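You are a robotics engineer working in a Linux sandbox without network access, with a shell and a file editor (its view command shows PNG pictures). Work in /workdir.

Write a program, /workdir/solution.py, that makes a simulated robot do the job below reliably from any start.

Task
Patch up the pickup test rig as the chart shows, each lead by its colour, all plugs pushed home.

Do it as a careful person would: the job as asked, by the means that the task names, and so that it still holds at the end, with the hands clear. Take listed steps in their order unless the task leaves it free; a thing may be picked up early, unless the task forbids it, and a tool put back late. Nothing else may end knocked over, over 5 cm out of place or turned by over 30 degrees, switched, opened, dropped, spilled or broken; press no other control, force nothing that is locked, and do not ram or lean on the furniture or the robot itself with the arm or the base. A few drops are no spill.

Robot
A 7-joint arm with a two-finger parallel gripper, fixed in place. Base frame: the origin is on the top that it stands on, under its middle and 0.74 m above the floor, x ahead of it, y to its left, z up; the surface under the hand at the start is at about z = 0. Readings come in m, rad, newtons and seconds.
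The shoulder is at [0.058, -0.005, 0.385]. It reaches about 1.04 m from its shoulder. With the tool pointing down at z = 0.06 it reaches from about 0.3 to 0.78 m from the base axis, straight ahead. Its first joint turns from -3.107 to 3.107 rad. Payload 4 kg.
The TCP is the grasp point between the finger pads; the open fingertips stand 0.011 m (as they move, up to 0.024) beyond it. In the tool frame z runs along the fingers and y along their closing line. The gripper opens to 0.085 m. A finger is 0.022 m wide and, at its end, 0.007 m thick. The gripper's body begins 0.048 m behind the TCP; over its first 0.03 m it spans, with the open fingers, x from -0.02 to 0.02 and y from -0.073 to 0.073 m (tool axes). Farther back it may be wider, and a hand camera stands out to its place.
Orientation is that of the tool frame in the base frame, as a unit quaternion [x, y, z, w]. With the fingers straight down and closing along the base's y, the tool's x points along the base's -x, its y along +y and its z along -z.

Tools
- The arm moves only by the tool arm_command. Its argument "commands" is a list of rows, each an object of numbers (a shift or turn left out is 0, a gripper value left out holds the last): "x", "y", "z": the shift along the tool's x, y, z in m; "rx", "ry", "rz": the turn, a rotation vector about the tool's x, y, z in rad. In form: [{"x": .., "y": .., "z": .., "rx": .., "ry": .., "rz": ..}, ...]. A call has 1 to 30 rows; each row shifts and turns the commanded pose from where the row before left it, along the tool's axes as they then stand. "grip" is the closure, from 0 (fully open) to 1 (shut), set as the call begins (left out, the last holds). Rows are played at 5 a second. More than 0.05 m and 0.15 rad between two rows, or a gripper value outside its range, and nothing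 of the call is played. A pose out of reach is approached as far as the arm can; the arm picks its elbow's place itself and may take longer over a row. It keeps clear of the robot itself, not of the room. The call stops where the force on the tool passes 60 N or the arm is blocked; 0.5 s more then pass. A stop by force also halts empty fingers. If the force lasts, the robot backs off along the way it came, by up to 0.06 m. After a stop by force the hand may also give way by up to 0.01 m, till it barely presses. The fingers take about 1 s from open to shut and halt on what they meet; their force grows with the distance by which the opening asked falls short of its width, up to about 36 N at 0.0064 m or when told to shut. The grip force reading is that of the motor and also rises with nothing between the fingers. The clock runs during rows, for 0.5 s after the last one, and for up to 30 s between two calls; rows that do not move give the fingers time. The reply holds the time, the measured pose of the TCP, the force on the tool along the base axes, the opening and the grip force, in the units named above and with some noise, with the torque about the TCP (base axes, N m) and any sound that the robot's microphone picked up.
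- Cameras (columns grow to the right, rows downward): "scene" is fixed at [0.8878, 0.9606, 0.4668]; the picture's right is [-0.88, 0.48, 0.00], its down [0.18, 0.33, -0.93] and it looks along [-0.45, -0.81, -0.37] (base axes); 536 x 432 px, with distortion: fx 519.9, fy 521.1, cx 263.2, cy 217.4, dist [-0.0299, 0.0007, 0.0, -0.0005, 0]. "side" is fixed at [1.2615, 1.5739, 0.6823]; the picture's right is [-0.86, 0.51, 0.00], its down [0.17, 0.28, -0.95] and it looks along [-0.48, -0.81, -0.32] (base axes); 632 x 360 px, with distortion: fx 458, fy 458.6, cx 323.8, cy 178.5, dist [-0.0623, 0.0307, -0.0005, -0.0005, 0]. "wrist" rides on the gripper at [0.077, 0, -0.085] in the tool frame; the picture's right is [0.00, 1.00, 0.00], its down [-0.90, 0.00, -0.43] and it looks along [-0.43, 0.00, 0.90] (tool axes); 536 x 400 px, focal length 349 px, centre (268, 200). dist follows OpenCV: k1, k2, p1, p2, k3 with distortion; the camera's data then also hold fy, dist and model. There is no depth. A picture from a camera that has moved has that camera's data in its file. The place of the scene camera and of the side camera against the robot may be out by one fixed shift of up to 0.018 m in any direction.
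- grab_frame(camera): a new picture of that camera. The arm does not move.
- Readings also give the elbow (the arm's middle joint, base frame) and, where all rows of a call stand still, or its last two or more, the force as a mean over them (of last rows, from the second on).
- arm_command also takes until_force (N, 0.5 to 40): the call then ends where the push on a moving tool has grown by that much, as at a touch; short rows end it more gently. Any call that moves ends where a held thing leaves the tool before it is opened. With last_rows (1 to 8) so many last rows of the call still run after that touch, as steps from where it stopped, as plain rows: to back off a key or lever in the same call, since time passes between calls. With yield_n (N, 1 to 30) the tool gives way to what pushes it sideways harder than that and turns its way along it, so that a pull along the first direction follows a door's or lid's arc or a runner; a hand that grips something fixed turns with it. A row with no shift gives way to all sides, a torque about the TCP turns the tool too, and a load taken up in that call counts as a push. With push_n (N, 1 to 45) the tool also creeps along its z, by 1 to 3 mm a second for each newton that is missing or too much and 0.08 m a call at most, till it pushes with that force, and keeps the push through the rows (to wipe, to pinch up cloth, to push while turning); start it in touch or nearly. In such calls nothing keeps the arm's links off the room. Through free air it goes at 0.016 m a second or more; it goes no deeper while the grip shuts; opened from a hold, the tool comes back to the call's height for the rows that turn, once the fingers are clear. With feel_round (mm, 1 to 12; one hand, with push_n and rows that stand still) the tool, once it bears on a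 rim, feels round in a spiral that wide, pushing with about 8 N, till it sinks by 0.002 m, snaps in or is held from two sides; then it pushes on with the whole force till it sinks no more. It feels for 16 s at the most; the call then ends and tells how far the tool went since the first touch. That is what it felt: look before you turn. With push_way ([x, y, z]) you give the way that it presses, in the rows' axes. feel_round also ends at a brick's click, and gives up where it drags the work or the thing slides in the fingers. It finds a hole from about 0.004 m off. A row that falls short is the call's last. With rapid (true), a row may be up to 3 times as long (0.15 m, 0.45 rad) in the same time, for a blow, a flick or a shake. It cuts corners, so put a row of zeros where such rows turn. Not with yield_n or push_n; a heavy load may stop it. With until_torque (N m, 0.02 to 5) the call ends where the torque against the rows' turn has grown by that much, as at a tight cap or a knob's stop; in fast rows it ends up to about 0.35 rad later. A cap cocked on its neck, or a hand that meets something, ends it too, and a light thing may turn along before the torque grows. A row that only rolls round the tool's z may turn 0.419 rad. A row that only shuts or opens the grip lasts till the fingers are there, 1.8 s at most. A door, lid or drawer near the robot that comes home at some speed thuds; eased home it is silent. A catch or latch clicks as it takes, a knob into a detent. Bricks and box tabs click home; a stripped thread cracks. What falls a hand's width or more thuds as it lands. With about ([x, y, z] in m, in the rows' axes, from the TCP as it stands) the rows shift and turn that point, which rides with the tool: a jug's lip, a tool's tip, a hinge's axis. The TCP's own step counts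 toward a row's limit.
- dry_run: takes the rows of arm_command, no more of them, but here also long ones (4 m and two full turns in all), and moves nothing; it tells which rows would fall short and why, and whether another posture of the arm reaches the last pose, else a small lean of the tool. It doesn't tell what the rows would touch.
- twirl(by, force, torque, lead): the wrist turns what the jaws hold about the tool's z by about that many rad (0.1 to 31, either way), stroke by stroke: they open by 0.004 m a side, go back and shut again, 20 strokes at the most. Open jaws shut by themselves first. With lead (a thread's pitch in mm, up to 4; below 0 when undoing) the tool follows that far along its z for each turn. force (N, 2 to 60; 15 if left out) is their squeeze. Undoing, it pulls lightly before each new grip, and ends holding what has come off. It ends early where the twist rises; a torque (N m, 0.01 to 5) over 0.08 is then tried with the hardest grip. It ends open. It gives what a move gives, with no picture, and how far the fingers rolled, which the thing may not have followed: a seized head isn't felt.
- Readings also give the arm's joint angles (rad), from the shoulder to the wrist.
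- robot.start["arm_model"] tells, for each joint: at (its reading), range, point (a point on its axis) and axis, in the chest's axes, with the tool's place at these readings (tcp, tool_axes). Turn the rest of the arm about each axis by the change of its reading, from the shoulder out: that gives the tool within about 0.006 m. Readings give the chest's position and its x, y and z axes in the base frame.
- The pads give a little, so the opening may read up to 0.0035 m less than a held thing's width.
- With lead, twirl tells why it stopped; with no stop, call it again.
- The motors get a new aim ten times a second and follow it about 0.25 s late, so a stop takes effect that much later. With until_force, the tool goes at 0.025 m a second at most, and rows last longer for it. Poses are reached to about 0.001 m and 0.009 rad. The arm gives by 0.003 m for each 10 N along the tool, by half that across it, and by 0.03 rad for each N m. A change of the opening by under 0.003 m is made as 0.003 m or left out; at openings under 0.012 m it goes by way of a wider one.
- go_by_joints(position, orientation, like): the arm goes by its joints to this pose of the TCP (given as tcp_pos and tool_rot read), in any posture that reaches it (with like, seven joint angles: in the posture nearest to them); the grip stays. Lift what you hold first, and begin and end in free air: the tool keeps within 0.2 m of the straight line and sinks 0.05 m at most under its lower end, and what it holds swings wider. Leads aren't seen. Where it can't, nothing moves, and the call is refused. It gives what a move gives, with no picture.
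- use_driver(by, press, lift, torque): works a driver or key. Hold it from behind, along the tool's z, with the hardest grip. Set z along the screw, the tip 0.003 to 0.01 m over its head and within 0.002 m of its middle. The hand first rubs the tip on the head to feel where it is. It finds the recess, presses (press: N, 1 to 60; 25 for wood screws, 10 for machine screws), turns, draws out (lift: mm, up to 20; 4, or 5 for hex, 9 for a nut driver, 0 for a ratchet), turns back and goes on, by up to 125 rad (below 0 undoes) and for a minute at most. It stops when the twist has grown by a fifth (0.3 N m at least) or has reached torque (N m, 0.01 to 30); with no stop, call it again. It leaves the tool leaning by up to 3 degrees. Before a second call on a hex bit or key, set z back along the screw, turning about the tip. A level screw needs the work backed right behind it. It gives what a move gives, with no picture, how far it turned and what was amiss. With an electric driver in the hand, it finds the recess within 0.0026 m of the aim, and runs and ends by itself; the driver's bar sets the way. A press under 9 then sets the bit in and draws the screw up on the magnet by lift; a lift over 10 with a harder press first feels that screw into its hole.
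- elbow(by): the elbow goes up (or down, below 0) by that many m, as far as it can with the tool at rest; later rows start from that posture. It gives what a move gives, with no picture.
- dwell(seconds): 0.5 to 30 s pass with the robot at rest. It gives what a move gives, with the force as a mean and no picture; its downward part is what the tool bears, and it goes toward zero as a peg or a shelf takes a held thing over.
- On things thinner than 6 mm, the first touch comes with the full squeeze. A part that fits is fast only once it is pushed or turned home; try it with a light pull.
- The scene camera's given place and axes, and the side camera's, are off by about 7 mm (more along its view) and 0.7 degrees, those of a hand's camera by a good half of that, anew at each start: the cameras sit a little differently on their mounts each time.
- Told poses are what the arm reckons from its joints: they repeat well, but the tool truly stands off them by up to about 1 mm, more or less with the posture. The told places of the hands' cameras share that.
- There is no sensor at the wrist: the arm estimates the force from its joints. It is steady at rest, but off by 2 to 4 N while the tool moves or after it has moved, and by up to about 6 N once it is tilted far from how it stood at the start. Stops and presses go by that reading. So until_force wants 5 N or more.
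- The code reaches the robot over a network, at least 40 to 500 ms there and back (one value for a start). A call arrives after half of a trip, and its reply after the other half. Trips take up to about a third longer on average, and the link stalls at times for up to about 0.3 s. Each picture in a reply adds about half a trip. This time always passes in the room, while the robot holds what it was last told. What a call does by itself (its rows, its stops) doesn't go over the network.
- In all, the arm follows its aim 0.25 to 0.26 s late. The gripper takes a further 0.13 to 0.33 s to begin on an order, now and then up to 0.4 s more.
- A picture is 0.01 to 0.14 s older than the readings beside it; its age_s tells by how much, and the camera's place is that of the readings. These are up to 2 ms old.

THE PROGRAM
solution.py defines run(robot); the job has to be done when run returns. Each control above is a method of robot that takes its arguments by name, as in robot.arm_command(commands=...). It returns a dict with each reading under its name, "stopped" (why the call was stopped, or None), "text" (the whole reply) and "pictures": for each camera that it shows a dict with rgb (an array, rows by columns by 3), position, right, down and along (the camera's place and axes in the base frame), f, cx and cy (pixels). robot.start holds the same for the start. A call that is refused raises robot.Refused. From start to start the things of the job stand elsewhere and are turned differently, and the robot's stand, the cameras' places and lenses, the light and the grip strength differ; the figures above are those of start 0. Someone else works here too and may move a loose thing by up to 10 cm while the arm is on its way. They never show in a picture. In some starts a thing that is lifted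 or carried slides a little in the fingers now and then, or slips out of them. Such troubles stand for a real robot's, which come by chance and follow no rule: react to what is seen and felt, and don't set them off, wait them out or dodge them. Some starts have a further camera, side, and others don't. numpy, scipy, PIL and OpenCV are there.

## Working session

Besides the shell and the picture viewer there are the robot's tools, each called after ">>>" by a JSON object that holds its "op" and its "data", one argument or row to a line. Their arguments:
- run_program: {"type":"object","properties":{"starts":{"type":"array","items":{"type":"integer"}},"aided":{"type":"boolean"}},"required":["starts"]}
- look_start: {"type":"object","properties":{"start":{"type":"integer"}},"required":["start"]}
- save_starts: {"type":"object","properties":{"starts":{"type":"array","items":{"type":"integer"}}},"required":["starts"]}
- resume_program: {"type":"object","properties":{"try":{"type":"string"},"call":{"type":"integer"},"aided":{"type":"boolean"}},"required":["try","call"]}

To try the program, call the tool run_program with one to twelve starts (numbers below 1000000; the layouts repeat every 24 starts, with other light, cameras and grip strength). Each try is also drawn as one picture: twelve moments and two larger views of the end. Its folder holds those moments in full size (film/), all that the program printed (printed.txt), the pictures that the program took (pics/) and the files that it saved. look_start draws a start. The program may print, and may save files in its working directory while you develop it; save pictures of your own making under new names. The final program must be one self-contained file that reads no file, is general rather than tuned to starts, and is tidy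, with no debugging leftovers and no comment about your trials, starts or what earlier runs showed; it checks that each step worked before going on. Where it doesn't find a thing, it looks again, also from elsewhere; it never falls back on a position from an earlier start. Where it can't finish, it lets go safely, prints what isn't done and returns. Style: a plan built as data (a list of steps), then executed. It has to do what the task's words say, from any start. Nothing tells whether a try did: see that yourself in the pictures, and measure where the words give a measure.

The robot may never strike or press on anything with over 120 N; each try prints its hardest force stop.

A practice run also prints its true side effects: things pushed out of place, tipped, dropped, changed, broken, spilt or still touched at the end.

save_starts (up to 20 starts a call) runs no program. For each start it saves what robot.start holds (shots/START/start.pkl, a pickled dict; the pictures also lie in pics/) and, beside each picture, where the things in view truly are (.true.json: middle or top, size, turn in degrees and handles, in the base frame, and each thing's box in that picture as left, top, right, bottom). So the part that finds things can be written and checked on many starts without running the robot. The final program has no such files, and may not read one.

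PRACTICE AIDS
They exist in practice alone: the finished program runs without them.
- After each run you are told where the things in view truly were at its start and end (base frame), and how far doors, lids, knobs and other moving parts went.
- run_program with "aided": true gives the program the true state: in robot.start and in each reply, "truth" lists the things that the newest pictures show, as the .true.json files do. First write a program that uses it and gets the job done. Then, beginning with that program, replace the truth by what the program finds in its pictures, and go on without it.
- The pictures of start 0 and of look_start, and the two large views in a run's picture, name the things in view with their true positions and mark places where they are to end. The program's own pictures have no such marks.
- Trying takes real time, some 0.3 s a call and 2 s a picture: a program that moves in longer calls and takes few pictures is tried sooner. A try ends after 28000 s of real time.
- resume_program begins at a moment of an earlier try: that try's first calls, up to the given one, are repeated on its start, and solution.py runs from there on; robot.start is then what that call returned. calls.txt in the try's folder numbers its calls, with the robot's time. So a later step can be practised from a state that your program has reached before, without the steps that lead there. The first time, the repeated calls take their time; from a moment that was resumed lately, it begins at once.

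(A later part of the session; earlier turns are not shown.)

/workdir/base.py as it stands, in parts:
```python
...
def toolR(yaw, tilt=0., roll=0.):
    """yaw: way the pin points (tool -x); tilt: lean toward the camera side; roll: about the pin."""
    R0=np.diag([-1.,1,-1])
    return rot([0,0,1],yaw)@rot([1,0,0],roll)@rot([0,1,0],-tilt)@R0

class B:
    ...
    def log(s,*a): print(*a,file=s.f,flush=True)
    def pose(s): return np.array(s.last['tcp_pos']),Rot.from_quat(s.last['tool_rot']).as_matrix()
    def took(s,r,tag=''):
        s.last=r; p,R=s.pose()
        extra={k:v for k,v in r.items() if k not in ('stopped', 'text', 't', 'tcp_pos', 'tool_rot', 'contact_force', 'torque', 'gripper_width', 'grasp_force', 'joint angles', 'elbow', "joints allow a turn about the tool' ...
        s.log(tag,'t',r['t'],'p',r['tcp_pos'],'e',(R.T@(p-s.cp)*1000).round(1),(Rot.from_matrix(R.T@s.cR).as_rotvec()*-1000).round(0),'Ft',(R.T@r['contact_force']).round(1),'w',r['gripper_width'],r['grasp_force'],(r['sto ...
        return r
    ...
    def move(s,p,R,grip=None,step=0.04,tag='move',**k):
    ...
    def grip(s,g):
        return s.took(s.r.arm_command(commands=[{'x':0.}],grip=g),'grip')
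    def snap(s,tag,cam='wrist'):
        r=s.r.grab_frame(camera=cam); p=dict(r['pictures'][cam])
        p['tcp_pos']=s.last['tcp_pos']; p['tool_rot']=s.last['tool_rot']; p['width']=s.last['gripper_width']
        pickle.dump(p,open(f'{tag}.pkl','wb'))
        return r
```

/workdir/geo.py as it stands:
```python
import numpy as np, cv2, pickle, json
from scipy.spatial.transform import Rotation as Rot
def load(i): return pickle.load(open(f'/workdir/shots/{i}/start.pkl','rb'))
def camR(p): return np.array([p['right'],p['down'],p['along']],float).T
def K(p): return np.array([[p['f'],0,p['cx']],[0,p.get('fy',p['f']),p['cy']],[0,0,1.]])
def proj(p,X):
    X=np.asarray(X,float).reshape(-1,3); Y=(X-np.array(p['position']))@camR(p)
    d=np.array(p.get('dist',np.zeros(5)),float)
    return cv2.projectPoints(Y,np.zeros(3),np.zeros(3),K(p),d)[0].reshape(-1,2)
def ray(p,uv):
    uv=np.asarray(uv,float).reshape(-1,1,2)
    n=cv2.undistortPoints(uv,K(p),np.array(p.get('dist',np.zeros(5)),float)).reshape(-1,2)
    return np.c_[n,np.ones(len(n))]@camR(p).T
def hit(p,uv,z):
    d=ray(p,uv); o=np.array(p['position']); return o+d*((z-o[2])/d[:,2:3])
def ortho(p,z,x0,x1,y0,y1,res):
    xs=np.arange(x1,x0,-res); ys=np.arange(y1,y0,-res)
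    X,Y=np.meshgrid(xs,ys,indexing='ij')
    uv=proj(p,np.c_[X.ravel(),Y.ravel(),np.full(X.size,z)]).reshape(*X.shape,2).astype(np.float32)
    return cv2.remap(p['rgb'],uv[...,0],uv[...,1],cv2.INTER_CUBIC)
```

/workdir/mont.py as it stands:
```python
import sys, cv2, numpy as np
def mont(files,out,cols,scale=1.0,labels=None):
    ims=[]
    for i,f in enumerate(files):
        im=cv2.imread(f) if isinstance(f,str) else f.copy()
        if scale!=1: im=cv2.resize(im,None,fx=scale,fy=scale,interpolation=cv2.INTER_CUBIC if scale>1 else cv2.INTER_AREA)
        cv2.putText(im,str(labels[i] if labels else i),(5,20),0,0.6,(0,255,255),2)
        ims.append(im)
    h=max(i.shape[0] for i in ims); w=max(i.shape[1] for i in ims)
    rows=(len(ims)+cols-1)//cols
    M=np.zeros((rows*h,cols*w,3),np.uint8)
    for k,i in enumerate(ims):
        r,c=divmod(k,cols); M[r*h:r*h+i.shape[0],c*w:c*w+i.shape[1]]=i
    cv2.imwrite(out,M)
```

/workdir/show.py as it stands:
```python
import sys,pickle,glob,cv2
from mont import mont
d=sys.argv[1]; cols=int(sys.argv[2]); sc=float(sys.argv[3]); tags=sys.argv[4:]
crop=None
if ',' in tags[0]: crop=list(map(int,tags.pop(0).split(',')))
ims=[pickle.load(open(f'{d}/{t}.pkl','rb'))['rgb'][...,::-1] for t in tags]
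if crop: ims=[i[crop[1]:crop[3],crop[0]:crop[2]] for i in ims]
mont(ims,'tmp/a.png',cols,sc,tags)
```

View /workdir/tmp/a.png

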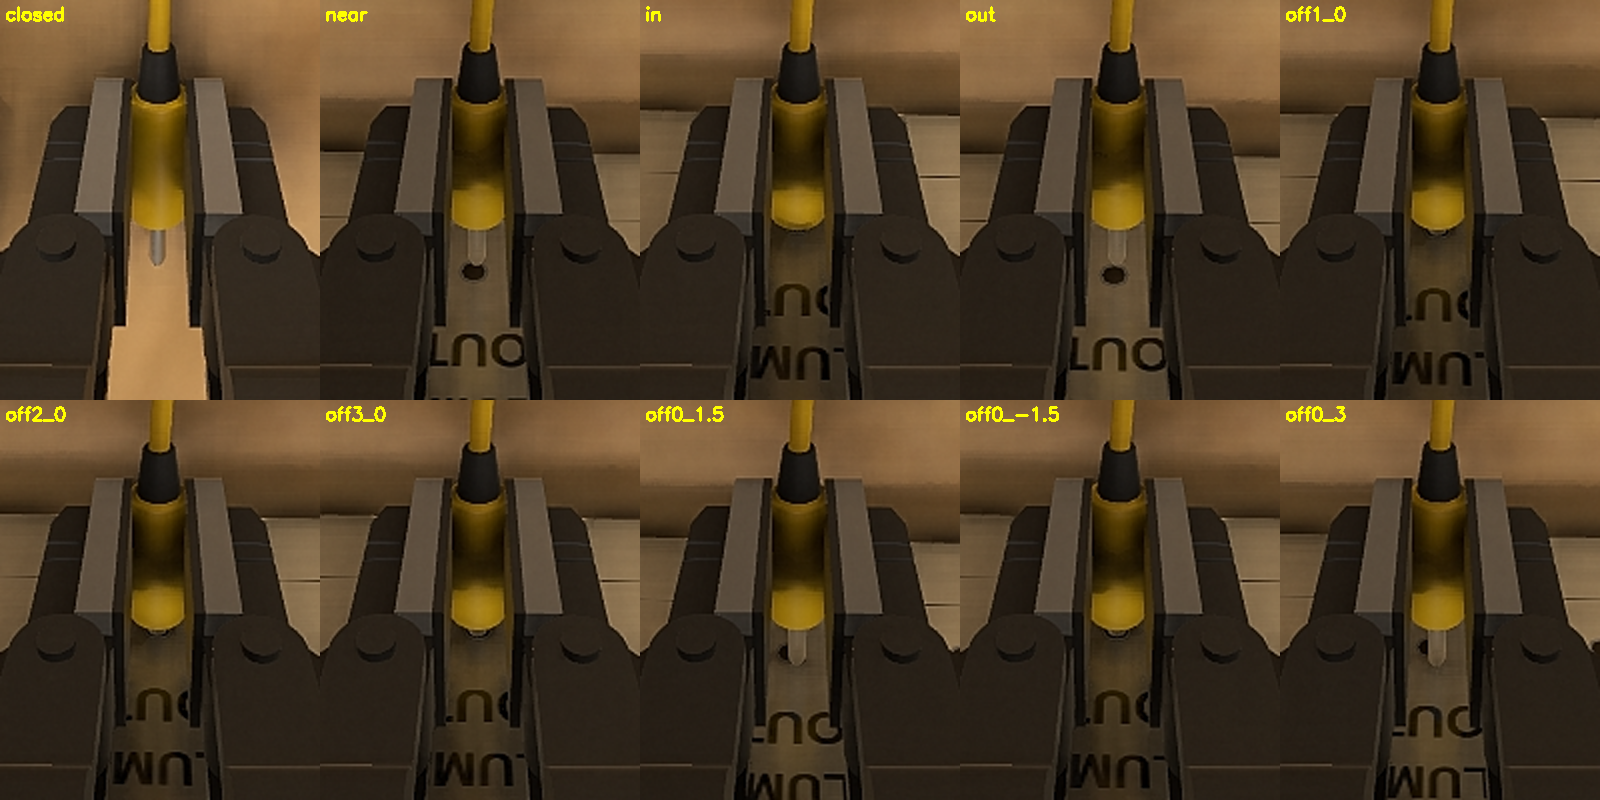

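```bash
cd /workdir; d=$(ls -d runs/* | tail -1); sed -n 14,36p $d/calls.txt | tr '\n' ';'; cat base.py > solution.py; cat >> solution.py <<'E'

def run(robot):
    b=B(robot)
    t0=time.time()
    O=np.array([0.6558,0.2398]); u=np.array([-0.7039,-0.7103]); n=np.array([u[1],-u[0]])
    yaw=np.arctan2(-n[1],-n[0]); Ry=toolR(yaw)
    def P(a,d,z): return np.r_[O+u*a+n*d,z]
    z=0.0425+0.0195; a=3*0.036
    b.cp=P(a,0.035,z); b.cR=Ry
    b.move(P(a+0.0013,0.035,z-0.0005),Ry); b.snap('near')
    b.move(b.cp+np.r_[-n*0.014,0],Ry,step=0.003)
    for k in range(14):
        r=b.move(b.cp+np.r_[-n*0.003,0],Ry,tag=f'push d={(b.pose()[0][:2]-O)@n*1000:.1f}')
        if k in (4,8): b.snap(f'k{k}')
        if abs(np.array(r['contact_force'])[:2]@n)>38: break
    b.snap('in')
    for k in range(4):
        p=b.pose()[0]; r=b.move(b.cp+np.r_[n*((p-b.cp)[:2]@n)*(0.5 if k<3 else 1),0],Ry,step=0.005,tag=f'pull d={(b.pose()[0][:2]-O)@n*1000:.1f}')
    b.snap('relaxed')
    b.grip(0.72); b.snap('open')
    b.move(b.cp+[0,0,0.06],Ry); b.snap('up')
    b.move(P(a+0.05,0.08,0.12),Ry,grip=0.); b.snap('side')
    b.move(P(a+0.05,0.08,0.25),Ry); b.snap('high')
    print(time.time()-t0)
E
```

```text
14 18.4 s arm_command;15 18.6 s grab_frame;16 19.4 s arm_command;17 20.2 s arm_command;18 21.0 s arm_command;19 21.8 s arm_command;20 22.6 s arm_command;21 23.4 s arm_command;22 24.2 s arm_command;23 25.0 s arm_command;24 25.8 s arm_command;25 26.6 s arm_command;26 27.4 s arm_command;27 28.2 s arm_command;28 29.0 s arm_command;29 29.8 s arm_command;30 30.6 s arm_command;31 31.5 s arm_command;32 31.6 s grab_frame;33 32.4 s arm_command;34 33.2 s arm_command;35 34.0 s arm_command;36 34.8 s arm_command;
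```

>>> {"op": "resume_program", "data": {
  "try": "006_start0",
  "call": 14
}}

```text
start 0: the program ran to its end; ended at 42 s after 31 calls; force stops 0; side effects: none; picture: runs/007_start0/film.png
truly, at the start (base frame, m): white patch lead middle [0.512, 0.418, 0.003]; white plug middle [0.45, 0.343, 0.006], turned 175.0 degrees; white plug middle [0.485, 0.324, 0.006], turned -155.0 degrees; red patch lead middle [0.22, 0.036, 0.003]; red plug middle [0.266, 0.121, 0.006], turned -146.0 degrees; red plug middle [0.297, 0.095, 0.006], turned 158.0 degrees; yellow patch lead middle [0.608, 0.386, 0.003]; yellow plug middle [0.542, 0.315, 0.006], turned -160.0 degrees; yellow plug middle [0.576, 0.295, 0.006], turned 178.0 degrees; blue patch lead middle [0.259, -0.016, 0.003]; blue plug middle [0.338, 0.04, 0.006], turned 134.0 degrees; blue plug middle [0.354, 0.003, 0.006], turned -80.0 degrees; green patch lead middle [0.862, 0.344, 0.003]; green plug middle [0.776, 0.299, 0.006], turned 153.0 degrees; green plug middle [0.802, 0.268, 0.006], turned -177.0 degrees; purple patch lead middle [0.262, -0.222, 0.003]
truly, at the end (base frame, m): white patch lead middle [0.512, 0.418, 0.003]; white plug middle [0.45, 0.343, 0.006], turned 175.0 degrees; white plug middle [0.485, 0.324, 0.006], turned -134.0 degrees; red patch lead middle [0.22, 0.036, 0.003]; red plug middle [0.266, 0.121, 0.006], turned -146.0 degrees; red plug middle [0.297, 0.095, 0.006], turned 158.0 degrees; yellow patch lead middle [0.512, 0.264, 0.014]; yellow plug middle [0.432, 0.198, 0.006], turned -29.0 degrees; yellow plug middle [0.573, 0.17, 0.042], turned -37.0 degrees; blue patch lead middle [0.259, -0.016, 0.003]; blue plug middle [0.338, 0.04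, 0.006], turned 134.0 degrees; blue plug middle [0.354, 0.003, 0.006], turned -80.0 degrees; green patch lead middle [0.862, 0.344, 0.003]; green plug middle [0.776, 0.299, 0.006], turned 153.0 degrees; green plug middle [0.802, 0.268, 0.006], turned -177.0 degrees; purple patch lead middle [0.262, -0.222, 0.003]
40.35611081123352
```

```bash
cd /workdir; d=$(ls -d runs/* | tail -1); sed -e 's/ p \[[^]]*\]//' -e 's/  */ /g' $d/log.txt; python3 show.py $d 5 2 188,200,348,400 near k4 k8 relaxed open; cp tmp/a.png tmp/b.png;  python3 show.py $d 3 1 up side high; python3 -c "
import cv2,numpy as np
a=cv2.imread('tmp/a.png');b=cv2.imread('tmp/b.png');cv2.imwrite('tmp/a.png',np.vstack([b,a[:,:1600]]))"
```

```text
move t 19.3 e [-0.1 -0. -0.7] [3. 3. 3.] Ft [-0.1 1.1 -0.3] w 0.0107 35.3 
move t 21.0 e [2.7 0.7 0. ] [ 2. 4. -1.] Ft [ 5.1 2.9 -0.8] w 0.0107 35.9 
push d=23.7 t 21.8 e [ 5. 0.6 -0.1] [ 2. 6. -3.] Ft [ 7.7 2.4 -1.3] w 0.0107 36.1 
push d=23.0 t 22.6 e [ 7.5 0.5 -0.3] [ 1. 8. -4.] Ft [10.5 2.8 -1.8] w 0.0107 35.6 
push d=22.5 t 23.4 e [ 9.7 0.7 -0.2] [ 4. 9. -6.] Ft [13.3 1.4 -2.9] w 0.0107 35.9 
push d=21.7 t 24.2 e [ 7.9 0.7 -0.1] [ 2. 10. -4.] Ft [12.5 1.3 -2.9] w 0.0107 35.5 {'heard': 'snap'}
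push d=16.9 t 25.0 e [10.9 0.7 -0.2] [ 3. 12. -4.] Ft [15.7 1.6 -3.1] w 0.0107 35.7 
push d=16.9 t 26.0 e [13.7 0.8 -0.1] [ 4. 16. -8.] Ft [19.1 -0. -4.3] w 0.0107 35.7 
push d=16.7 t 26.8 e [16.5 0.8 0.2] [ 7. 23. -9.] Ft [22.6 -0.4 -4.5] w 0.0107 35.8 
push d=16.5 t 27.6 e [19. 0.9 0.6] [10. 29. -9.] Ft [25.8 -1.4 -4.6] w 0.0107 35.7 
push d=16.0 t 28.4 e [20.8 0.9 1.6] [ 7. 32. -9.] Ft [27.3 -1.2 -4.8] w 0.0107 35.8 
push d=14.8 t 29.3 e [23.4 0.9 1.7] [ 8. 29. -9.] Ft [30.3 -2.2 -3.8] w 0.0107 35.8 
push d=14.4 t 30.1 e [26.4 0.9 1.7] [10. 29. -9.] Ft [34.4 -2.8 -5.1] w 0.0107 35.5 
push d=14.4 t 31.0 e [29.4 1. 1.8] [10. 29. -9.] Ft [38.7 -3.6 -6.2] w 0.0107 35.8 
pull d=14.4 t 32.5 e [14.7 0.7 1.5] [ 5. 24. -8.] Ft [19.6 0.4 -2.1] w 0.0107 36.2 
pull d=14.5 t 33.5 e [7.7 0.6 1.5] [ 2. 14. -3.] Ft [11. 2.1 -0.4] w 0.0107 34.9 
pull d=14.8 t 34.3 e [3.8 0.6 1.3] [ 0. 11. -3.] Ft [6.6 3.4 2.5] w 0.0107 35.9 
pull d=14.7 t 35.1 e [0.2 0.5 1.4] [-1. 3. -1.] Ft [1.5 4.5 4.3] w 0.0107 35.9 
grip t 36.9 e [0.1 0.4 1.4] [-2. 5. -1.] Ft [ 1.1 1.6 -0.2] w 0.0244 0.1 
move t 38.0 e [ 0.4 0.1 -1.1] [-0. -0. -1.] Ft [0.8 1.3 0.1] w 0.0244 0.1 
move t 39.9 e [ 0.2 0.3 -0.1] [4. 0. 1.] Ft [0.2 1.8 1.5] w 0.0853 0.1 
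move t 41.8 e [ 0.3 -0.5 -0.8] [4. 0. 1.] Ft [ 1.1 2.5 -0.4] w 0.0853 0.1 
```

View /workdir/tmp/a.png

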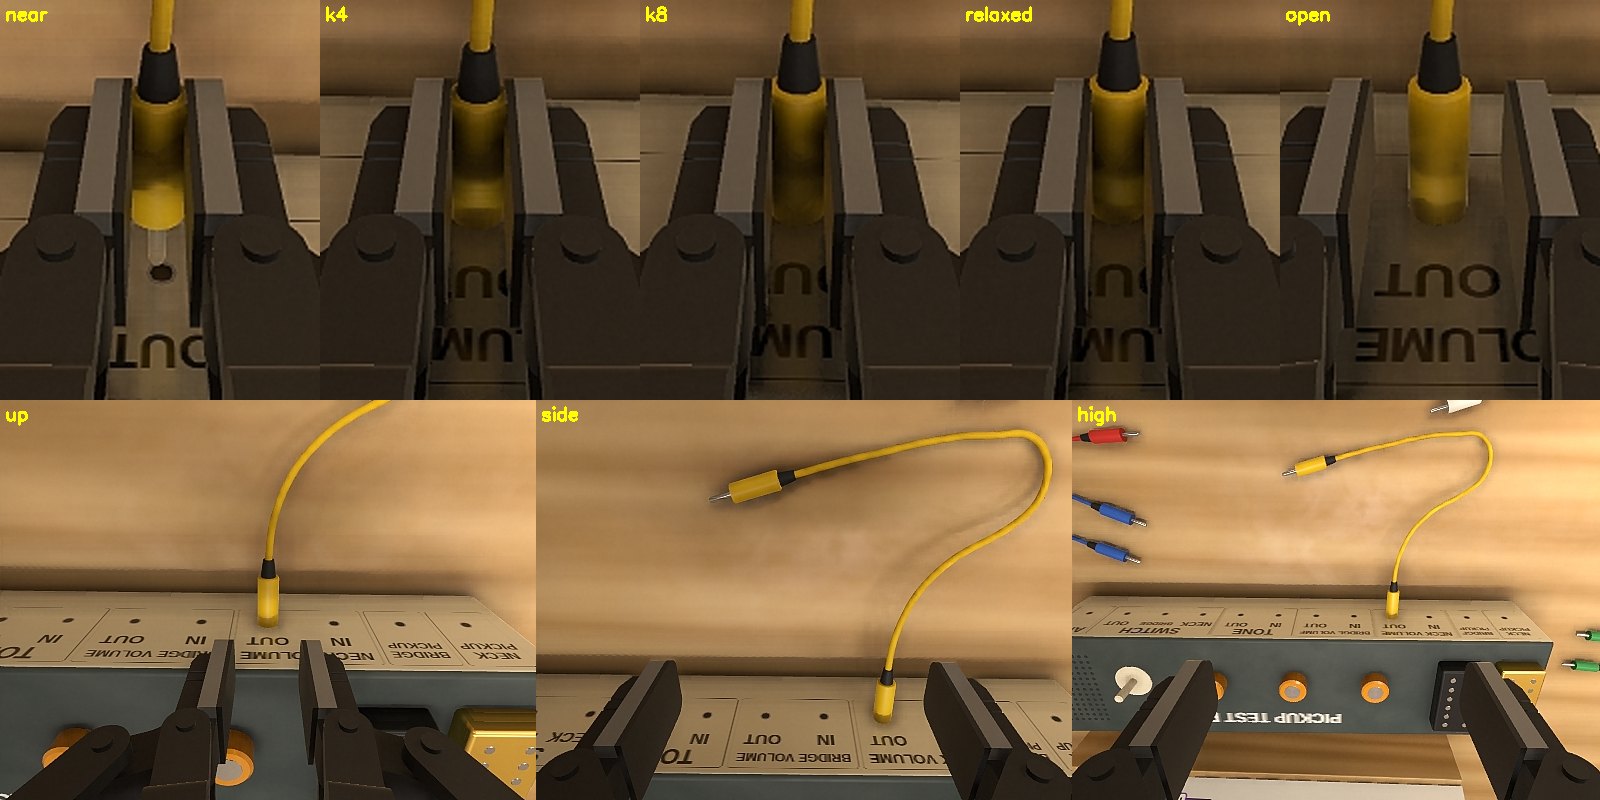

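```bash
cd /workdir
cat > rigc.py <<'E'
import numpy as np, cv2
from geo import *
L,D,H=0.44,0.107,0.086
def logrgb(rgb): return np.log(rgb.astype(np.float32)+12)
def pix(p,X):
    Y=(X-np.asarray(p['position']))@camR(p); z=np.maximum(Y[...,2],1e-3); x=Y[...,0]/z; y=Y[...,1]/z
    r2=np.minimum(x*x+y*y,1.5); k=p.get('dist',np.zeros(5)); g=1+r2*(k[0]+r2*k[1])
    return np.stack([p['f']*x*g+p['cx']-.5,p.get('fy',p['f'])*y*g+p['cy']-.5],-1)
def wood(p):
    c=logrgb(p['rgb'][::4,::4]).reshape(-1,3)
    rb=c[:,0]-c[:,2]; rg=c[:,0]-c[:,1]
    m=(rb>0.4)&(rg>0.08)&(rg<0.5*rb)&(c[:,0]>4.5)
    return np.median(c[m],0) if m.sum()>50 else np.median(c,0)
def grid(a,d,z):
    return np.stack(np.meshgrid(a,d,z,indexing='ij'),-1).reshape(-1,3)
ls=np.linspace
GREEN=(-0.95,-0.55,-0.2); CREAM=(-0.25,-0.15,0.05); GOLD=(0.1,0.15,-0.1); WOOD=(0,0,0); BLACK=(-1.4,-1.1,-0.6)
parts=[(grid(ls(-.12,.205,10),[-0.012,-0.095],[H]),(0,0,1),GREEN),
 (grid(ls(0.165,.205,2),[-0.04,-0.07],[H]),(0,0,1),GREEN),
 (grid(ls(-.205,.205,10),[0],[0.02,0.05]),(0,1,0),CREAM),
 (grid([-.22],[-0.02,-0.09],[0.02,0.07]),(-1,0,0),BLACK),
 (grid([.22],[-0.02,-0.09],[0.02,0.07]),(1,0,0),BLACK),
 (grid([-.205,-.19],ls(-0.08,-0.03,3),[0.1]),(0,0,1),GOLD),
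 (grid([-.155,-.14],ls(-0.08,-0.03,3),[0.1]),(0,0,1),BLACK),
 (grid(ls(-.2,.2,10),[0.03],[0]),(0,1,1),WOOD),
 (grid([-.26],ls(-0.1,0,4),[0]),(-1,0,1),WOOD),
 (grid([.26],ls(-0.1,0,4),[0]),(1,0,1),WOOD)]
PT=np.vstack([p for p,_,_ in parts]); NR=np.vstack([np.tile(n,(len(p),1)) for p,n,_ in parts]).astype(float); CL=np.vstack([np.tile(c,(len(p),1)) for p,_,c in parts])
def frame(poses):
    # yaw: way that a plug is pushed in; a runs from hole 1 to hole 12, d out of the face
    c,s=np.cos(poses[:,2]),np.sin(poses[:,2]); z=0*c
    return np.stack([np.stack([s,-c,z],-1),np.stack([-c,-s,z],-1),np.stack([z,z,z+1],-1)],1)
def samples(p,img,poses):
    F=frame(poses); X=PT@F+np.c_[poses[:,:2],np.zeros(len(poses))][:,None]; N=NR@F
    uv=np.rint(pix(p,X)).astype(int); h,w=img.shape[:2]
    V=np.asarray(p['position'])-X; V/=np.linalg.norm(V,axis=-1,keepdims=True)
    ok=(uv[...,0]>=0)&(uv[...,0]<w)&(uv[...,1]>=0)&(uv[...,1]<h)&((V*N).sum(-1)>0.1)
    return img[uv[...,1].clip(0,h-1),uv[...,0].clip(0,w-1)],ok
def score(p,img,poses):
    c,ok=samples(p,img,poses)
    def like(e):
        l=e.mean(-1); return np.exp(-0.5*((l/0.35)**2+(((e-l[...,None])/0.11)**2).sum(-1)))
    s=like(c-CL); wt=np.where((CL==0).all(1)|(CL==CREAM).all(1),0.4,1.)
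    return ((s-0.3)*wt*ok).sum(1)
def find(pics):
    views=[(p,cv2.GaussianBlur(logrgb(p['rgb']),(0,0),1.0)-wood(p)) for p in pics]
    def total(poses): return np.concatenate([sum(score(p,i,poses[k:k+4000]) for p,i in views) for k in range(0,len(poses),4000)])
    C=grid(np.arange(-0.2,0.8,0.025),np.arange(-0.6,0.8,0.025),[H]); C=C[(np.hypot(C[:,0],C[:,1])>0.25)&(np.hypot(C[:,0],C[:,1])<0.8)]
    g=0
    for p,img in views:
        uv=np.rint(pix(p,C)).astype(int); h,w=img.shape[:2]
        dark=cv2.dilate((((img[...,0]-img[...,1])<-0.22)&(img[...,0]<-0.5)).astype(np.uint8),np.ones((7,7)))
        ok=(uv[:,0]>=0)&(uv[:,0]<w)&(uv[:,1]>=0)&(uv[:,1]<h)
        g=g+ok*dark[uv[:,1].clip(0,h-1),uv[:,0].clip(0,w-1)]
    C=C[g>0]; yaws=np.arange(0,2*np.pi,np.pi/24)
    poses=np.array([(x-np.cos(t)*D/2,y-np.sin(t)*D/2,t) for x,y,_ in C for t in yaws])
    best=poses[np.argsort(-total(poses))[:12]]
    for step in (0.008,0.004):
        off=grid(*[np.arange(-2,3)]*3)*[step,step,step*4]
        cand=best[:,None]+off; s=total(cand.reshape(-1,3)).reshape(len(best),-1)
        best=cand[np.arange(len(best)),s.argmax(1)]; s=s.max(1)
    k=s.argmax(); far=np.linalg.norm((best-best[k])*[1,1,0.2],axis=1)>0.08
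    return best[k],s[k],(s[far].max() if far.any() else 0),views
if __name__=='__main__':
    import time; from mont import mont
    ims=[]; out={}; cols=[]
    for i in range(24):
        s=load(i); t=time.time(); P=s['pictures']
        b,sc,s2,views=find([P['scene'],P['wrist']]); b2,sc2,_,_=find(list(P.values())); b3,sc3,_,_=find([P['scene']])
        print(i,b2[:2].round(3),round(np.degrees(b2[2])),round(sc2,1),'|',((b-b2)*[1000,1000,57]).round(),round(sc,1),round(s2,1),'|',((b3-b2)*[1000,1000,57]).round(),round(sc3,1),round(time.time()-t,1)); out[i]=b2
        c,ok=samples(*views[0],b2[None]); cols.append(np.where(ok[0][:,None],c[0],np.nan))
        im=P['scene']['rgb'][...,::-1].copy(); X=np.array([[-.22,0,H],[.22,0,H],[.22,-D,H],[-.22,-D,H],[-.22,0,H],[-.22,0,0],[.22,0,0]])@frame(b2[None])[0]+[b2[0],b2[1],0]
        cv2.polylines(im,[pix(P['scene'],X).astype(np.int32)],False,(255,0,255),2); ims.append(im)
    mont(ims,'tmp/a.png',6,0.45); pickle.dump(out,open('rigs.pkl','wb'))
    cols=np.array(cols); k=0
    for p,n,c in parts: x=cols[:,k:k+len(p)].reshape(-1,3); k+=len(p); print(c,np.nanmedian(x,0).round(2),np.nanstd(x.mean(1)).round(2))
E
python3 rigc.py 2>&1 | grep -v Warn
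```

```text
  for p,n,c in parts: x=cols[:,k:k+len(p)].reshape(-1,3); k+=len(p); print(c,np.nanmedian(x,0).round(2),np.nanstd(x.mean(1)).round(2))
  var = nanvar(a, axis=axis, dtype=dtype, out=out, ddof=ddof,
0 [0.516 0.083] 315 15.1 | [-4. -3.  0.] 15.6 7.7 | [ 0. -4.  1.] 14.6 1.1
1 [0.326 0.387] -2 5.0 | [0. 0. 0.] 6.8 3.5 | [-1. -3.  0.] 8.5 1.0
2 [ 0.442 -0.304] 271 5.1 | [-622. -206.   19.] 0.4 0.1 | [-622. -206.   19.] 0.4 0.9
3 [0.449 0.167] 314 10.9 | [16. 16.  3.] 1.5 0.6 | [-13. -17.   1.] 1.8 1.1
4 [0.346 0.046] 0 16.8 | [0. 0. 0.] 4.6 2.3 | [ 0.  4. -1.] 6.6 1.2
5 [ 0.384 -0.229] 224 15.4 | [ 8. -8. -1.] 4.7 2.6 | [11.  1.  4.] 4.0 1.0
6 [0.346 0.383] -1 17.3 | [-4. 55.  2.] 12.0 9.9 | [ -4. -12.   1.] 7.5 1.2
7 [ 0.355 -0.12 ] 2 6.0 | [-24.  45.  -2.] 10.9 9.5 | [-24.  45.  -2.] 9.0 1.5
8 [0.342 0.388] 2 9.8 | [0. 0. 0.] 11.4 10.4 | [-3.  8. -1.] 11.3 1.5
9 [0.509 0.092] 313 -0.7 | [0. 0. 0.] 7.4 -0.9 | [-1.  3.  2.] 7.2 0.9
10 [0.434 0.1  ] 270 20.1 | [ -1. -17.   4.] 5.2 1.2 | [103. -21.   1.] 5.6 0.8
11 [0.52  0.096] 316 14.5 | [17. 21. -2.] 4.4 0.8 | [ 9. 26.  0.] 3.3 0.9
12 [0.475 0.141] 268 5.0 | [-1.  1. -0.] 11.1 0 | [1. 4. 0.] 12.1 1.1
13 [ 0.346 -0.012] 1 9.3 | [4. 0. 0.] 6.9 1.9 | [  8. -22.  -1.] 3.5 1.1
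14 [ 0.346 -0.017] -1 0.2 | [-4.  0.  0.] 7.5 6.6 | [-4. -4.  2.] 9.0 0.9
15 [0.433 0.095] 270 20.9 | [ 0. -4.  1.] 10.2 0 | [ -3. -11.   3.] 8.0 1.0
16 [0.512 0.097] 317 5.0 | [  43. -114. -182.] -2.6 -3.0 | [ 12. -22.  -2.] 4.2 1.3
17 [0.509 0.096] 313 8.9 | [-1.  4.  3.] 7.1 4.0 | [-2. -1.  1.] 7.0 1.1
18 [ 0.354 -0.091] 1 13.4 | [115. -78. 176.] 3.3 2.2 | [  9. -21.  -1.] 6.6 1.3
19 [0.35  0.024] 0 17.5 | [ 0. 21.  0.] 11.8 10.3 | [ 0. 18.  0.] 8.9 1.5
20 [0.521 0.034] 313 2.4 | [-1.  2.  1.] 9.8 4.1 | [-4.  3.  0.] 7.9 1.2
21 [0.528 0.1  ] 318 8.9 | [ 6.  0. -3.] 9.8 3.8 | [ -3. -12.  -3.] 3.8 1.1
22 [0.525 0.1  ] 317 0.4 | [ 4.  4. -2.] 7.1 -0.2 | [ 4.  1. -2.] 9.8 0.8
23 [ 0.228 -0.238] 314 11.3 | [ 17. -16.   3.] 6.9 2.2 | [ 18. -15.   2.] 4.1 1.0
(-0.95, -0.55, -0.2) [-0.73 -0.49 -0.19] 0.22
(-0.95, -0.55, -0.2) [-0.74 -0.5  -0.19] 0.37
(-0.25, -0.15, 0.05) [-0.21 -0.17 -0.06] 0.2
(-1.4, -1.1, -0.6) [-1.26 -1.08 -0.86] 0.17
(-1.4, -1.1, -0.6) [nan nan nan] nan
(0.1, 0.15, -0.1) [ 0.04  0.06 -0.11] 0.38
(-1.4, -1.1, -0.6) [-0.83 -0.67 -0.35] 0.22
(0, 0, 0) [-0.01 -0.01 -0.  ] 0.16
(0, 0, 0) [-0.01  0.    0.01] 0.17
(0, 0, 0) [-0.16 -0.16 -0.11] 0.23
```

View /workdir/tmp/a.png

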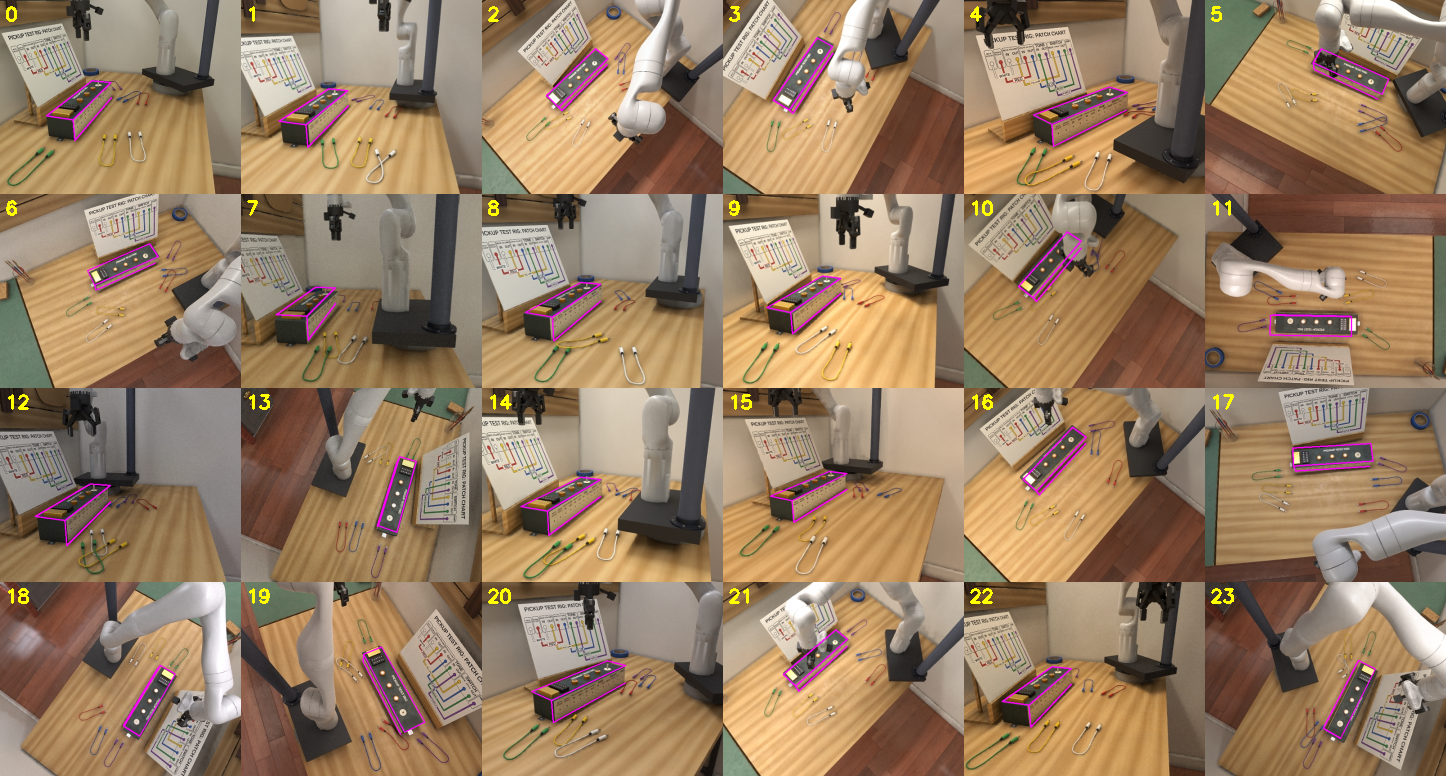

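```bash
cd /workdir; python3 - <<'E' 2>&1 | grep -v -i warn
from rigc import *
rigs=pickle.load(open('rigs.pkl','rb'))
def wood2(p):
    X=grid(np.arange(-0.1,0.8,0.02),np.arange(-0.5,0.7,0.02),[0.]); r=np.hypot(X[:,0],X[:,1]); X=X[(r>0.2)&(r<0.65)]
    uv=np.rint(pix(p,X)).astype(int); h,w=p['rgb'].shape[:2]; uv=uv[(uv[:,0]>=0)&(uv[:,0]<w)&(uv[:,1]>=0)&(uv[:,1]<h)]
    c=logrgb(p['rgb'][uv[:,1],uv[:,0]]); rb=c[:,0]-c[:,2]; rg=c[:,0]-c[:,1]
    c=c[(rg<0.55*rb)&(c[:,0]>4.3)]; rb=c[:,0]-c[:,2]
    return np.median(c[rb>0.75*np.percentile(rb,90)],0)
idx=np.cumsum([0]+[len(p) for p,_,_ in parts])
for cam in ('scene','side','wrist'):
  T=[]
  for i in range(24):
    p=load(i)['pictures'][cam]; w=wood2(p)
    c,ok=samples(p,cv2.GaussianBlur(logrgb(p['rgb']),(0,0),1.0)-w,rigs[i][None]); c=np.where(ok[0][:,None],c[0],np.nan)
    m=[np.nanmedian(c[idx[k]:idx[k+1]],0) for k in (0,2,3,5,6,7)]
    T.append([[x.mean(),x[0]-x[1],x[1]-x[2]] for x in m]+[[w.mean(),w[0]-w[1],w[1]-w[2]]])
  T=np.array(T)
  for k,n in enumerate('top cream end gold black wood WOOD'.split()): print(cam,n,np.nanpercentile(T[:,k],[5,50,95],axis=0).T.round(2).tolist())
E
```

```text
scene top [[-0.53, -0.44, -0.23], [-0.27, -0.25, -0.12], [-0.34, -0.31, -0.19]]
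scene cream [[-0.3, -0.1, 0.03], [-0.08, -0.05, -0.01], [-0.17, -0.11, -0.03]]
scene end [[-1.21, -1.01, -0.73], [-0.24, -0.21, -0.14], [-0.27, -0.23, -0.17]]
scene gold [[-0.49, 0.08, 0.51], [-0.22, -0.13, -0.01], [-0.34, 0.11, 0.23]]
scene black [[-0.78, -0.58, -0.29], [-0.22, -0.17, -0.1], [-0.35, -0.33, -0.26]]
scene wood [[-0.16, 0.02, 0.16], [-0.04, -0.01, 0.01], [-0.07, -0.03, 0.01]]
scene WOOD [[4.71, 4.93, 5.13], [0.2, 0.23, 0.28], [0.34, 0.39, 0.47]]
side top [[-0.65, -0.48, -0.25], [-0.29, -0.23, -0.08], [-0.33, -0.31, -0.04]]
side cream [[-0.22, -0.1, 0.02], [-0.09, -0.06, -0.03], [-0.17, -0.12, -0.07]]
side end [[-1.11, -0.99, -0.7], [-0.24, -0.2, -0.09], [-0.26, -0.22, -0.1]]
side gold [[-0.4, -0.02, 0.11], [-0.09, -0.02, 0.01], [0.09, 0.18, 0.26]]
side black [[-0.85, -0.62, -0.37], [-0.19, -0.16, -0.07], [-0.36, -0.31, -0.1]]
side wood [[-0.18, -0.03, 0.12], [-0.02, -0.0, 0.02], [-0.03, -0.01, 0.01]]
side WOOD [[4.7, 4.9, 5.11], [0.18, 0.24, 0.28], [0.35, 0.41, 0.46]]
wrist top [[-1.25, -0.5, -0.2], [-0.29, -0.26, -0.1], [-0.35, -0.32, -0.19]]
wrist cream [[-0.52, -0.26, 0.12], [-0.09, -0.03, -0.01], [-0.13, -0.07, -0.01]]
wrist end [[-1.02, -0.67, -0.57], [-0.19, -0.18, -0.06], [-0.26, -0.23, -0.1]]
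wrist gold [[-0.67, -0.04, 0.51], [-0.21, -0.04, 0.03], [-0.22, 0.08, 0.31]]
wrist black [[-1.59, -0.78, -0.11], [-0.21, -0.18, -0.1], [-0.39, -0.33, -0.05]]
wrist wood [[-0.19, -0.01, 0.18], [-0.05, -0.0, 0.02], [-0.07, -0.03, 0.03]]
wrist WOOD [[4.69, 4.98, 5.18], [0.18, 0.22, 0.28], [0.32, 0.38, 0.46]]
```

```bash
cd /workdir; python3 - <<'E'
s=open('rigc.py').read()
a=s.index('def wood(p):'); b=s.index('def grid(')
s=s[:a]+'''def tones(rgb):
    c=logrgb(rgb); return np.stack([c.mean(-1),c[...,0]-c[...,1],c[...,1]-c[...,2]],-1)
def wood(p):
    X=grid(np.arange(-0.1,0.8,0.02),np.arange(-0.5,0.7,0.02),[0.]); r=np.hypot(X[:,0],X[:,1]); X=X[(r>0.2)&(r<0.65)]
    uv=np.rint(pix(p,X)).astype(int); h,w=p['rgb'].shape[:2]; uv=uv[(uv[:,0]>=0)&(uv[:,0]<w)&(uv[:,1]>=0)&(uv[:,1]<h)]
    c=tones(p['rgb'][uv[:,1],uv[:,0]]); c=c[(c[:,1]<1.2*c[:,2])&(c[:,0]>4.1)]; warm=c[:,1]+c[:,2]
    return np.median(c[warm>0.75*np.percentile(warm,90)],0)
'''+s[b:]
s=s.replace("GREEN=(-0.95,-0.55,-0.2); CREAM=(-0.25,-0.15,0.05); GOLD=(0.1,0.15,-0.1); WOOD=(0,0,0); BLACK=(-1.4,-1.1,-0.6)",
"GREEN=(-0.47,-.25,-.31,.25,.05,.08,1); CREAM=(-.12,-.05,-.11,.25,.04,.06,.7); GOLD=(.1,-.1,.05,.35,.12,.3,1.5); WOOD=(0,0,0,.25,.04,.07,.5); BLACK=(-.8,-.19,-.28,.35,.06,.1,1)")
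a=s.index('    def like(e):'); b=s.index('def find(')
s=s[:a]+'''    s=np.exp(-0.5*(((c-CL[:,:3])/CL[:,3:6])**2).sum(-1))
    return ((s-0.2)*CL[:,6]*ok).sum(1)
'''+s[b:]
s=s.replace("cv2.GaussianBlur(logrgb(p['rgb']),(0,0),1.0)","cv2.GaussianBlur(tones(p['rgb']),(0,0),1.0)").replace("((img[...,0]-img[...,1])<-0.22)&(img[...,0]<-0.5)","(img[...,1]<-0.17)&(img[...,0]<-0.15)")
s=s[:s.index('    cols=np.array(cols)')]
open('rigc.py','w').write(s)
E
python3 rigc.py 2>&1 | grep -v Warn
```

```text
0 [0.516 0.083] 315 66.1 | [-4.  0.  0.] 44.7 35.6 | [ -8. -15.   2.] 31.9 1.2
1 [0.342 0.38 ] 0 59.6 | [-17.   4.  -1.] 39.2 34.1 | [-17.   4.  -1.] 31.0 1.5
2 [ 0.442 -0.304] 271 41.9 | [31. -1. -3.] 22.3 17.5 | [31. -1. -3.] 22.3 1.0
3 [0.45  0.164] 315 60.3 | [ 7. 11.  2.] 29.4 25.2 | [12. 12.  0.] 26.3 1.0
4 [0.346 0.055] 0 61.4 | [  0. -13.  -1.] 39.8 38.6 | [ 0. -9.  0.] 35.7 1.5
5 [ 0.387 -0.228] 225 63.4 | [ 5. -9.  1.] 33.4 28.1 | [ 34. -33.   2.] 26.7 0.9
6 [0.346 0.38 ] 0 72.7 | [-4.  4.  0.] 48.1 43.2 | [ -4. -14.  -1.] 34.6 1.4
7 [ 0.35  -0.133] 0 40.3 | [-20.  54.   0.] 31.2 27.3 | [-20.  53.   0.] 29.3 1.6
8 [0.337 0.388] 1 54.0 | [ 8. -8.  1.] 36.6 34.1 | [ 0. 12. -2.] 31.4 1.5
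9 [0.504 0.084] 313 44.8 | [8. 8. 0.] 39.2 30.4 | [8. 9. 1.] 31.0 1.1
10 [0.438 0.1  ] 268 43.1 | [23. -0. -4.] 21.1 18.6 | [133. -13.   2.] 16.3 0.9
11 [0.524 0.092] 316 61.2 | [51. 55.  0.] 35.9 28.3 | [25. 54. -2.] 20.0 1.0
12 [0.421 0.104] 268 37.0 | [54. 42.  1.] 33.5 17.0 | [49. 41. -1.] 24.7 1.5
13 [ 0.342 -0.013] 1 56.5 | [8. 0. 0.] 38.2 30.7 | [ 12. -20.  -1.] 28.3 1.6
14 [ 0.342 -0.021] 1 50.2 | [-8.  1. -2.] 39.0 36.6 | [ 4. -3. -2.] 34.9 1.6
15 [0.434 0.096] 269 66.5 | [-5. -5.  2.] 37.0 28.8 | [-8. -9.  2.] 27.7 1.2
16 [0.508 0.089] 317 52.9 | [54. 24. -2.] 34.7 0 | [ 13. -17.  -3.] 32.0 1.2
17 [0.508 0.092] 314 52.1 | [-1.  0.  1.] 34.3 27.0 | [-1.  0.  1.] 32.1 1.0
18 [ 0.354 -0.092] 1 48.2 | [ 1.  1. -1.] 29.9 26.7 | [  9. -17.  -2.] 27.7 1.4
19 [0.35  0.025] 0 77.8 | [-4. 16. -1.] 54.9 51.4 | [-4. -1.  0.] 38.1 1.5
20 [0.512 0.021] 317 52.3 | [ 6. 13. -2.] 42.2 34.2 | [10. 18. -3.] 25.9 1.0
21 [0.533 0.101] 315 68.2 | [12. 12.  0.] 50.7 42.0 | [ -9. -17.   0.] 30.4 1.2
22 [0.52  0.093] 317 48.6 | [ 8.  7. -1.] 31.9 17.1 | [ 9.  4. -1.] 31.8 1.2
23 [ 0.224 -0.233] 315 49.2 | [ 21. -21.   1.] 38.8 31.9 | [ 21. -21.  -1.] 28.4 1.3
```

```bash
cd /workdir; python3 - <<'E' 2>&1 | grep -v -i warn
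from rigc import *
import glob,collections
T=collections.defaultdict(list)
def wood3(rgb):
    c=tones(rgb[::4,::4]).reshape(-1,3); c=c[(c[:,1]<1.2*c[:,2])&(c[:,1]>0.25*c[:,2])&(c[:,0]>4.1)]; warm=c[:,1]+c[:,2]
    return np.median(c[warm>0.75*np.percentile(warm,90)],0)
for i in range(24):
  for cam in ('wrist',):
    p=load(i)['pictures'][cam]; w=wood3(p['rgb']); t=tones(p['rgb'])-w; T['WOOD'].append(w)
    for th in json.load(open(f'shots/{i}/pics/000_{cam}.true.json'))['things']:
        if 'plug' in th['name'] and 'box' in th:
            x0,y0,x1,y1=th['box']
            if (x1-x0)*(y1-y0)<250: continue
            c=t[y0:y1,x0:x1].reshape(-1,3); dist=np.hypot(c[:,1],c[:,2])*(c[:,0]>-0.9 if 'white' not in th['name'] else c[:,0]>0)
            T[th['name']].append(np.median(c[np.argsort(-dist)[:110]],0)); T['boot'].append(np.median(c[np.argsort(c[:,0])[:15]],0))
for k,v in T.items(): print(k,len(v),np.percentile(v,[0,10,50,90,100],axis=0).T.round(2).tolist())
for f,pts in (('runs/004_start0/top.pkl',{'red':(116,48),'blue':(117,116),'purple':(14,200),'green':(528,251),'yellow':(446,108),'white':(424,19),'shadow':(270,184),'glare':(260,135),'face':(268,193)}),('runs/005_start0/above.pkl',{'yellow':(265,212),'white':(95,245),'boot':(265,180),'pin':(266,248),'cord':(266,100),'wcord':(60,120)})):
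    p=pickle.load(open(f,'rb')); w=wood3(p['rgb']); t=cv2.blur(tones(p['rgb']),(3,3))-w
    print(w.round(2),{k:t[y,x].round(2).tolist() for k,(x,y) in pts.items()})
E
```

```text
WOOD 24 [[4.67, 4.83, 5.0, 5.14, 5.24], [0.15, 0.18, 0.22, 0.27, 0.31], [0.29, 0.33, 0.37, 0.44, 0.48]]
white plug 30 [[0.33, 0.34, 0.4, 0.46, 0.51], [-0.23, -0.2, -0.18, -0.17, -0.16], [-0.38, -0.32, -0.31, -0.3, -0.28]]
boot 114 [[-1.8, -1.48, -1.15, -0.86, -0.55], [-0.45, -0.28, -0.02, 0.11, 0.62], [-0.79, -0.18, 0.03, 0.45, 0.86]]
yellow plug 35 [[-0.25, -0.19, -0.1, -0.03, 0.05], [-0.09, -0.04, -0.0, 0.01, 0.02], [0.53, 0.57, 0.71, 0.9, 1.08]]
green plug 32 [[-0.51, -0.48, -0.4, -0.33, -0.27], [-0.9, -0.84, -0.73, -0.58, -0.4], [0.1, 0.12, 0.15, 0.18, 0.23]]
red plug 8 [[-0.65, -0.64, -0.58, -0.49, -0.49], [0.76, 0.77, 0.83, 0.91, 0.93], [-0.23, -0.22, -0.21, -0.19, -0.17]]
blue plug 8 [[-0.5, -0.49, -0.37, -0.24, -0.16], [-0.68, -0.65, -0.57, -0.5, -0.47], [-0.93, -0.93, -0.89, -0.88, -0.87]]
purple plug 1 [[-0.18, -0.18, -0.18, -0.18, -0.18], [0.29, 0.29, 0.29, 0.29, 0.29], [-1.04, -1.04, -1.04, -1.04, -1.04]]
[4.93 0.25 0.4 ] {'red': [-0.550000011920929, 0.9200000166893005, -0.2199999988079071], 'blue': [-0.3100000023841858, -0.6200000047683716, -0.9100000262260437], 'purple': [-0.3700000047683716, 0.3499999940395355, -1.100000023841858], 'green': [-0.23000000417232513, -0.8299999833106995, 0.15000000596046448], 'yellow': [0.03999999910593033, -0.009999999776482582, 0.8500000238418579], 'white': [0.5600000023841858, -0.18000000715255737, -0.3100000023841858], 'shadow': [-0.7099999785423279, 0.009999999776482582, 0.009999999776482582], 'glare': [0.2199999988079071, -0.03999999910593033, -0.10999999940395355], 'face': [-0.25999999046325684, -0.05000000074505806, -0.07000000029802322]}
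[4.87 0.25 0.42] {'yellow': [0.0, -0.009999999776482582, 0.699999988079071], 'white': [0.3199999928474426, -0.17000000178813934, -0.3199999928474426], 'boot': [-0.8600000143051147, -0.1899999976158142, -0.3499999940395355], 'pin': [-0.009999999776482582, -0.15000000596046448, -0.27000001072883606], 'cord': [-0.14000000059604645, 0.009999999776482582, 0.9399999976158142], 'wcord': [0.07999999821186066, -0.1599999964237213, -0.28999999165534973]}
```

```bash
cd /workdir; cat base.py > solution.py; cat >> solution.py <<'E'

def run(robot):
    b=B(robot)
    t0=time.time()
    O=np.array([0.6558,0.2398]); u=np.array([-0.7039,-0.7103]); n=np.array([u[1],-u[0]])
    yaw=np.arctan2(-n[1],-n[0]); Ry=toolR(yaw)
    def P(a,d,z): return np.r_[O+u*a+n*d,z]
    def adz(c): c=np.array(c); return np.r_[(c[:2]-O)@u,(c[:2]-O)@n,c[2]].round(3).tolist()
    def rep(tag):
        r=b.snap(tag,'scene'); T=r['truth']; T=T['things'] if isinstance(T,dict) else T
        b.log('##',tag,'tcp',adz(b.pose()[0]),[(adz(t['centre']),t.get('tilt')) for t in T if t['name']=='yellow plug'])
    tip=P(0.0408,0.0905,0); end=P(-0.0081,0.1017,0); d=(tip-end)/np.linalg.norm(tip-end); y=np.arctan2(d[1],d[0])
    G=tip-d*0.031
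    b.move(G+[0,0,0.2],toolR(y),grip=0.7)
    b.move(G+[0,0,0.04],toolR(y))
    b.move(G+[0,0,0.025],toolR(y),step=0.005)
    r=b.grip(1.0)
    for z in (0.15,0.22,0.29,0.36):
        b.move(G+[0,0,z],toolR(y),step=0.025); rep(f'lift{z}')
    S=P(0.108,0.055,0.065)
    for k,(a,dd) in enumerate(((0.28,0.12),(0.11,0.2),(-0.06,0.12))):
        b.move(P(a,dd-0.05,0.36),Ry,step=0.03); b.took(robot.dwell(seconds=1.0)); rep(f'hang{k}')
        b.move(P(a,dd-0.05,0.27),Ry,step=0.02); 
        b.move(S,Ry,step=0.02); rep(f'laid{k}')
        b.move(S+[0,0,0.3],Ry,step=0.03)
    print(time.time()-t0)
E
```

```text
(no output)
```

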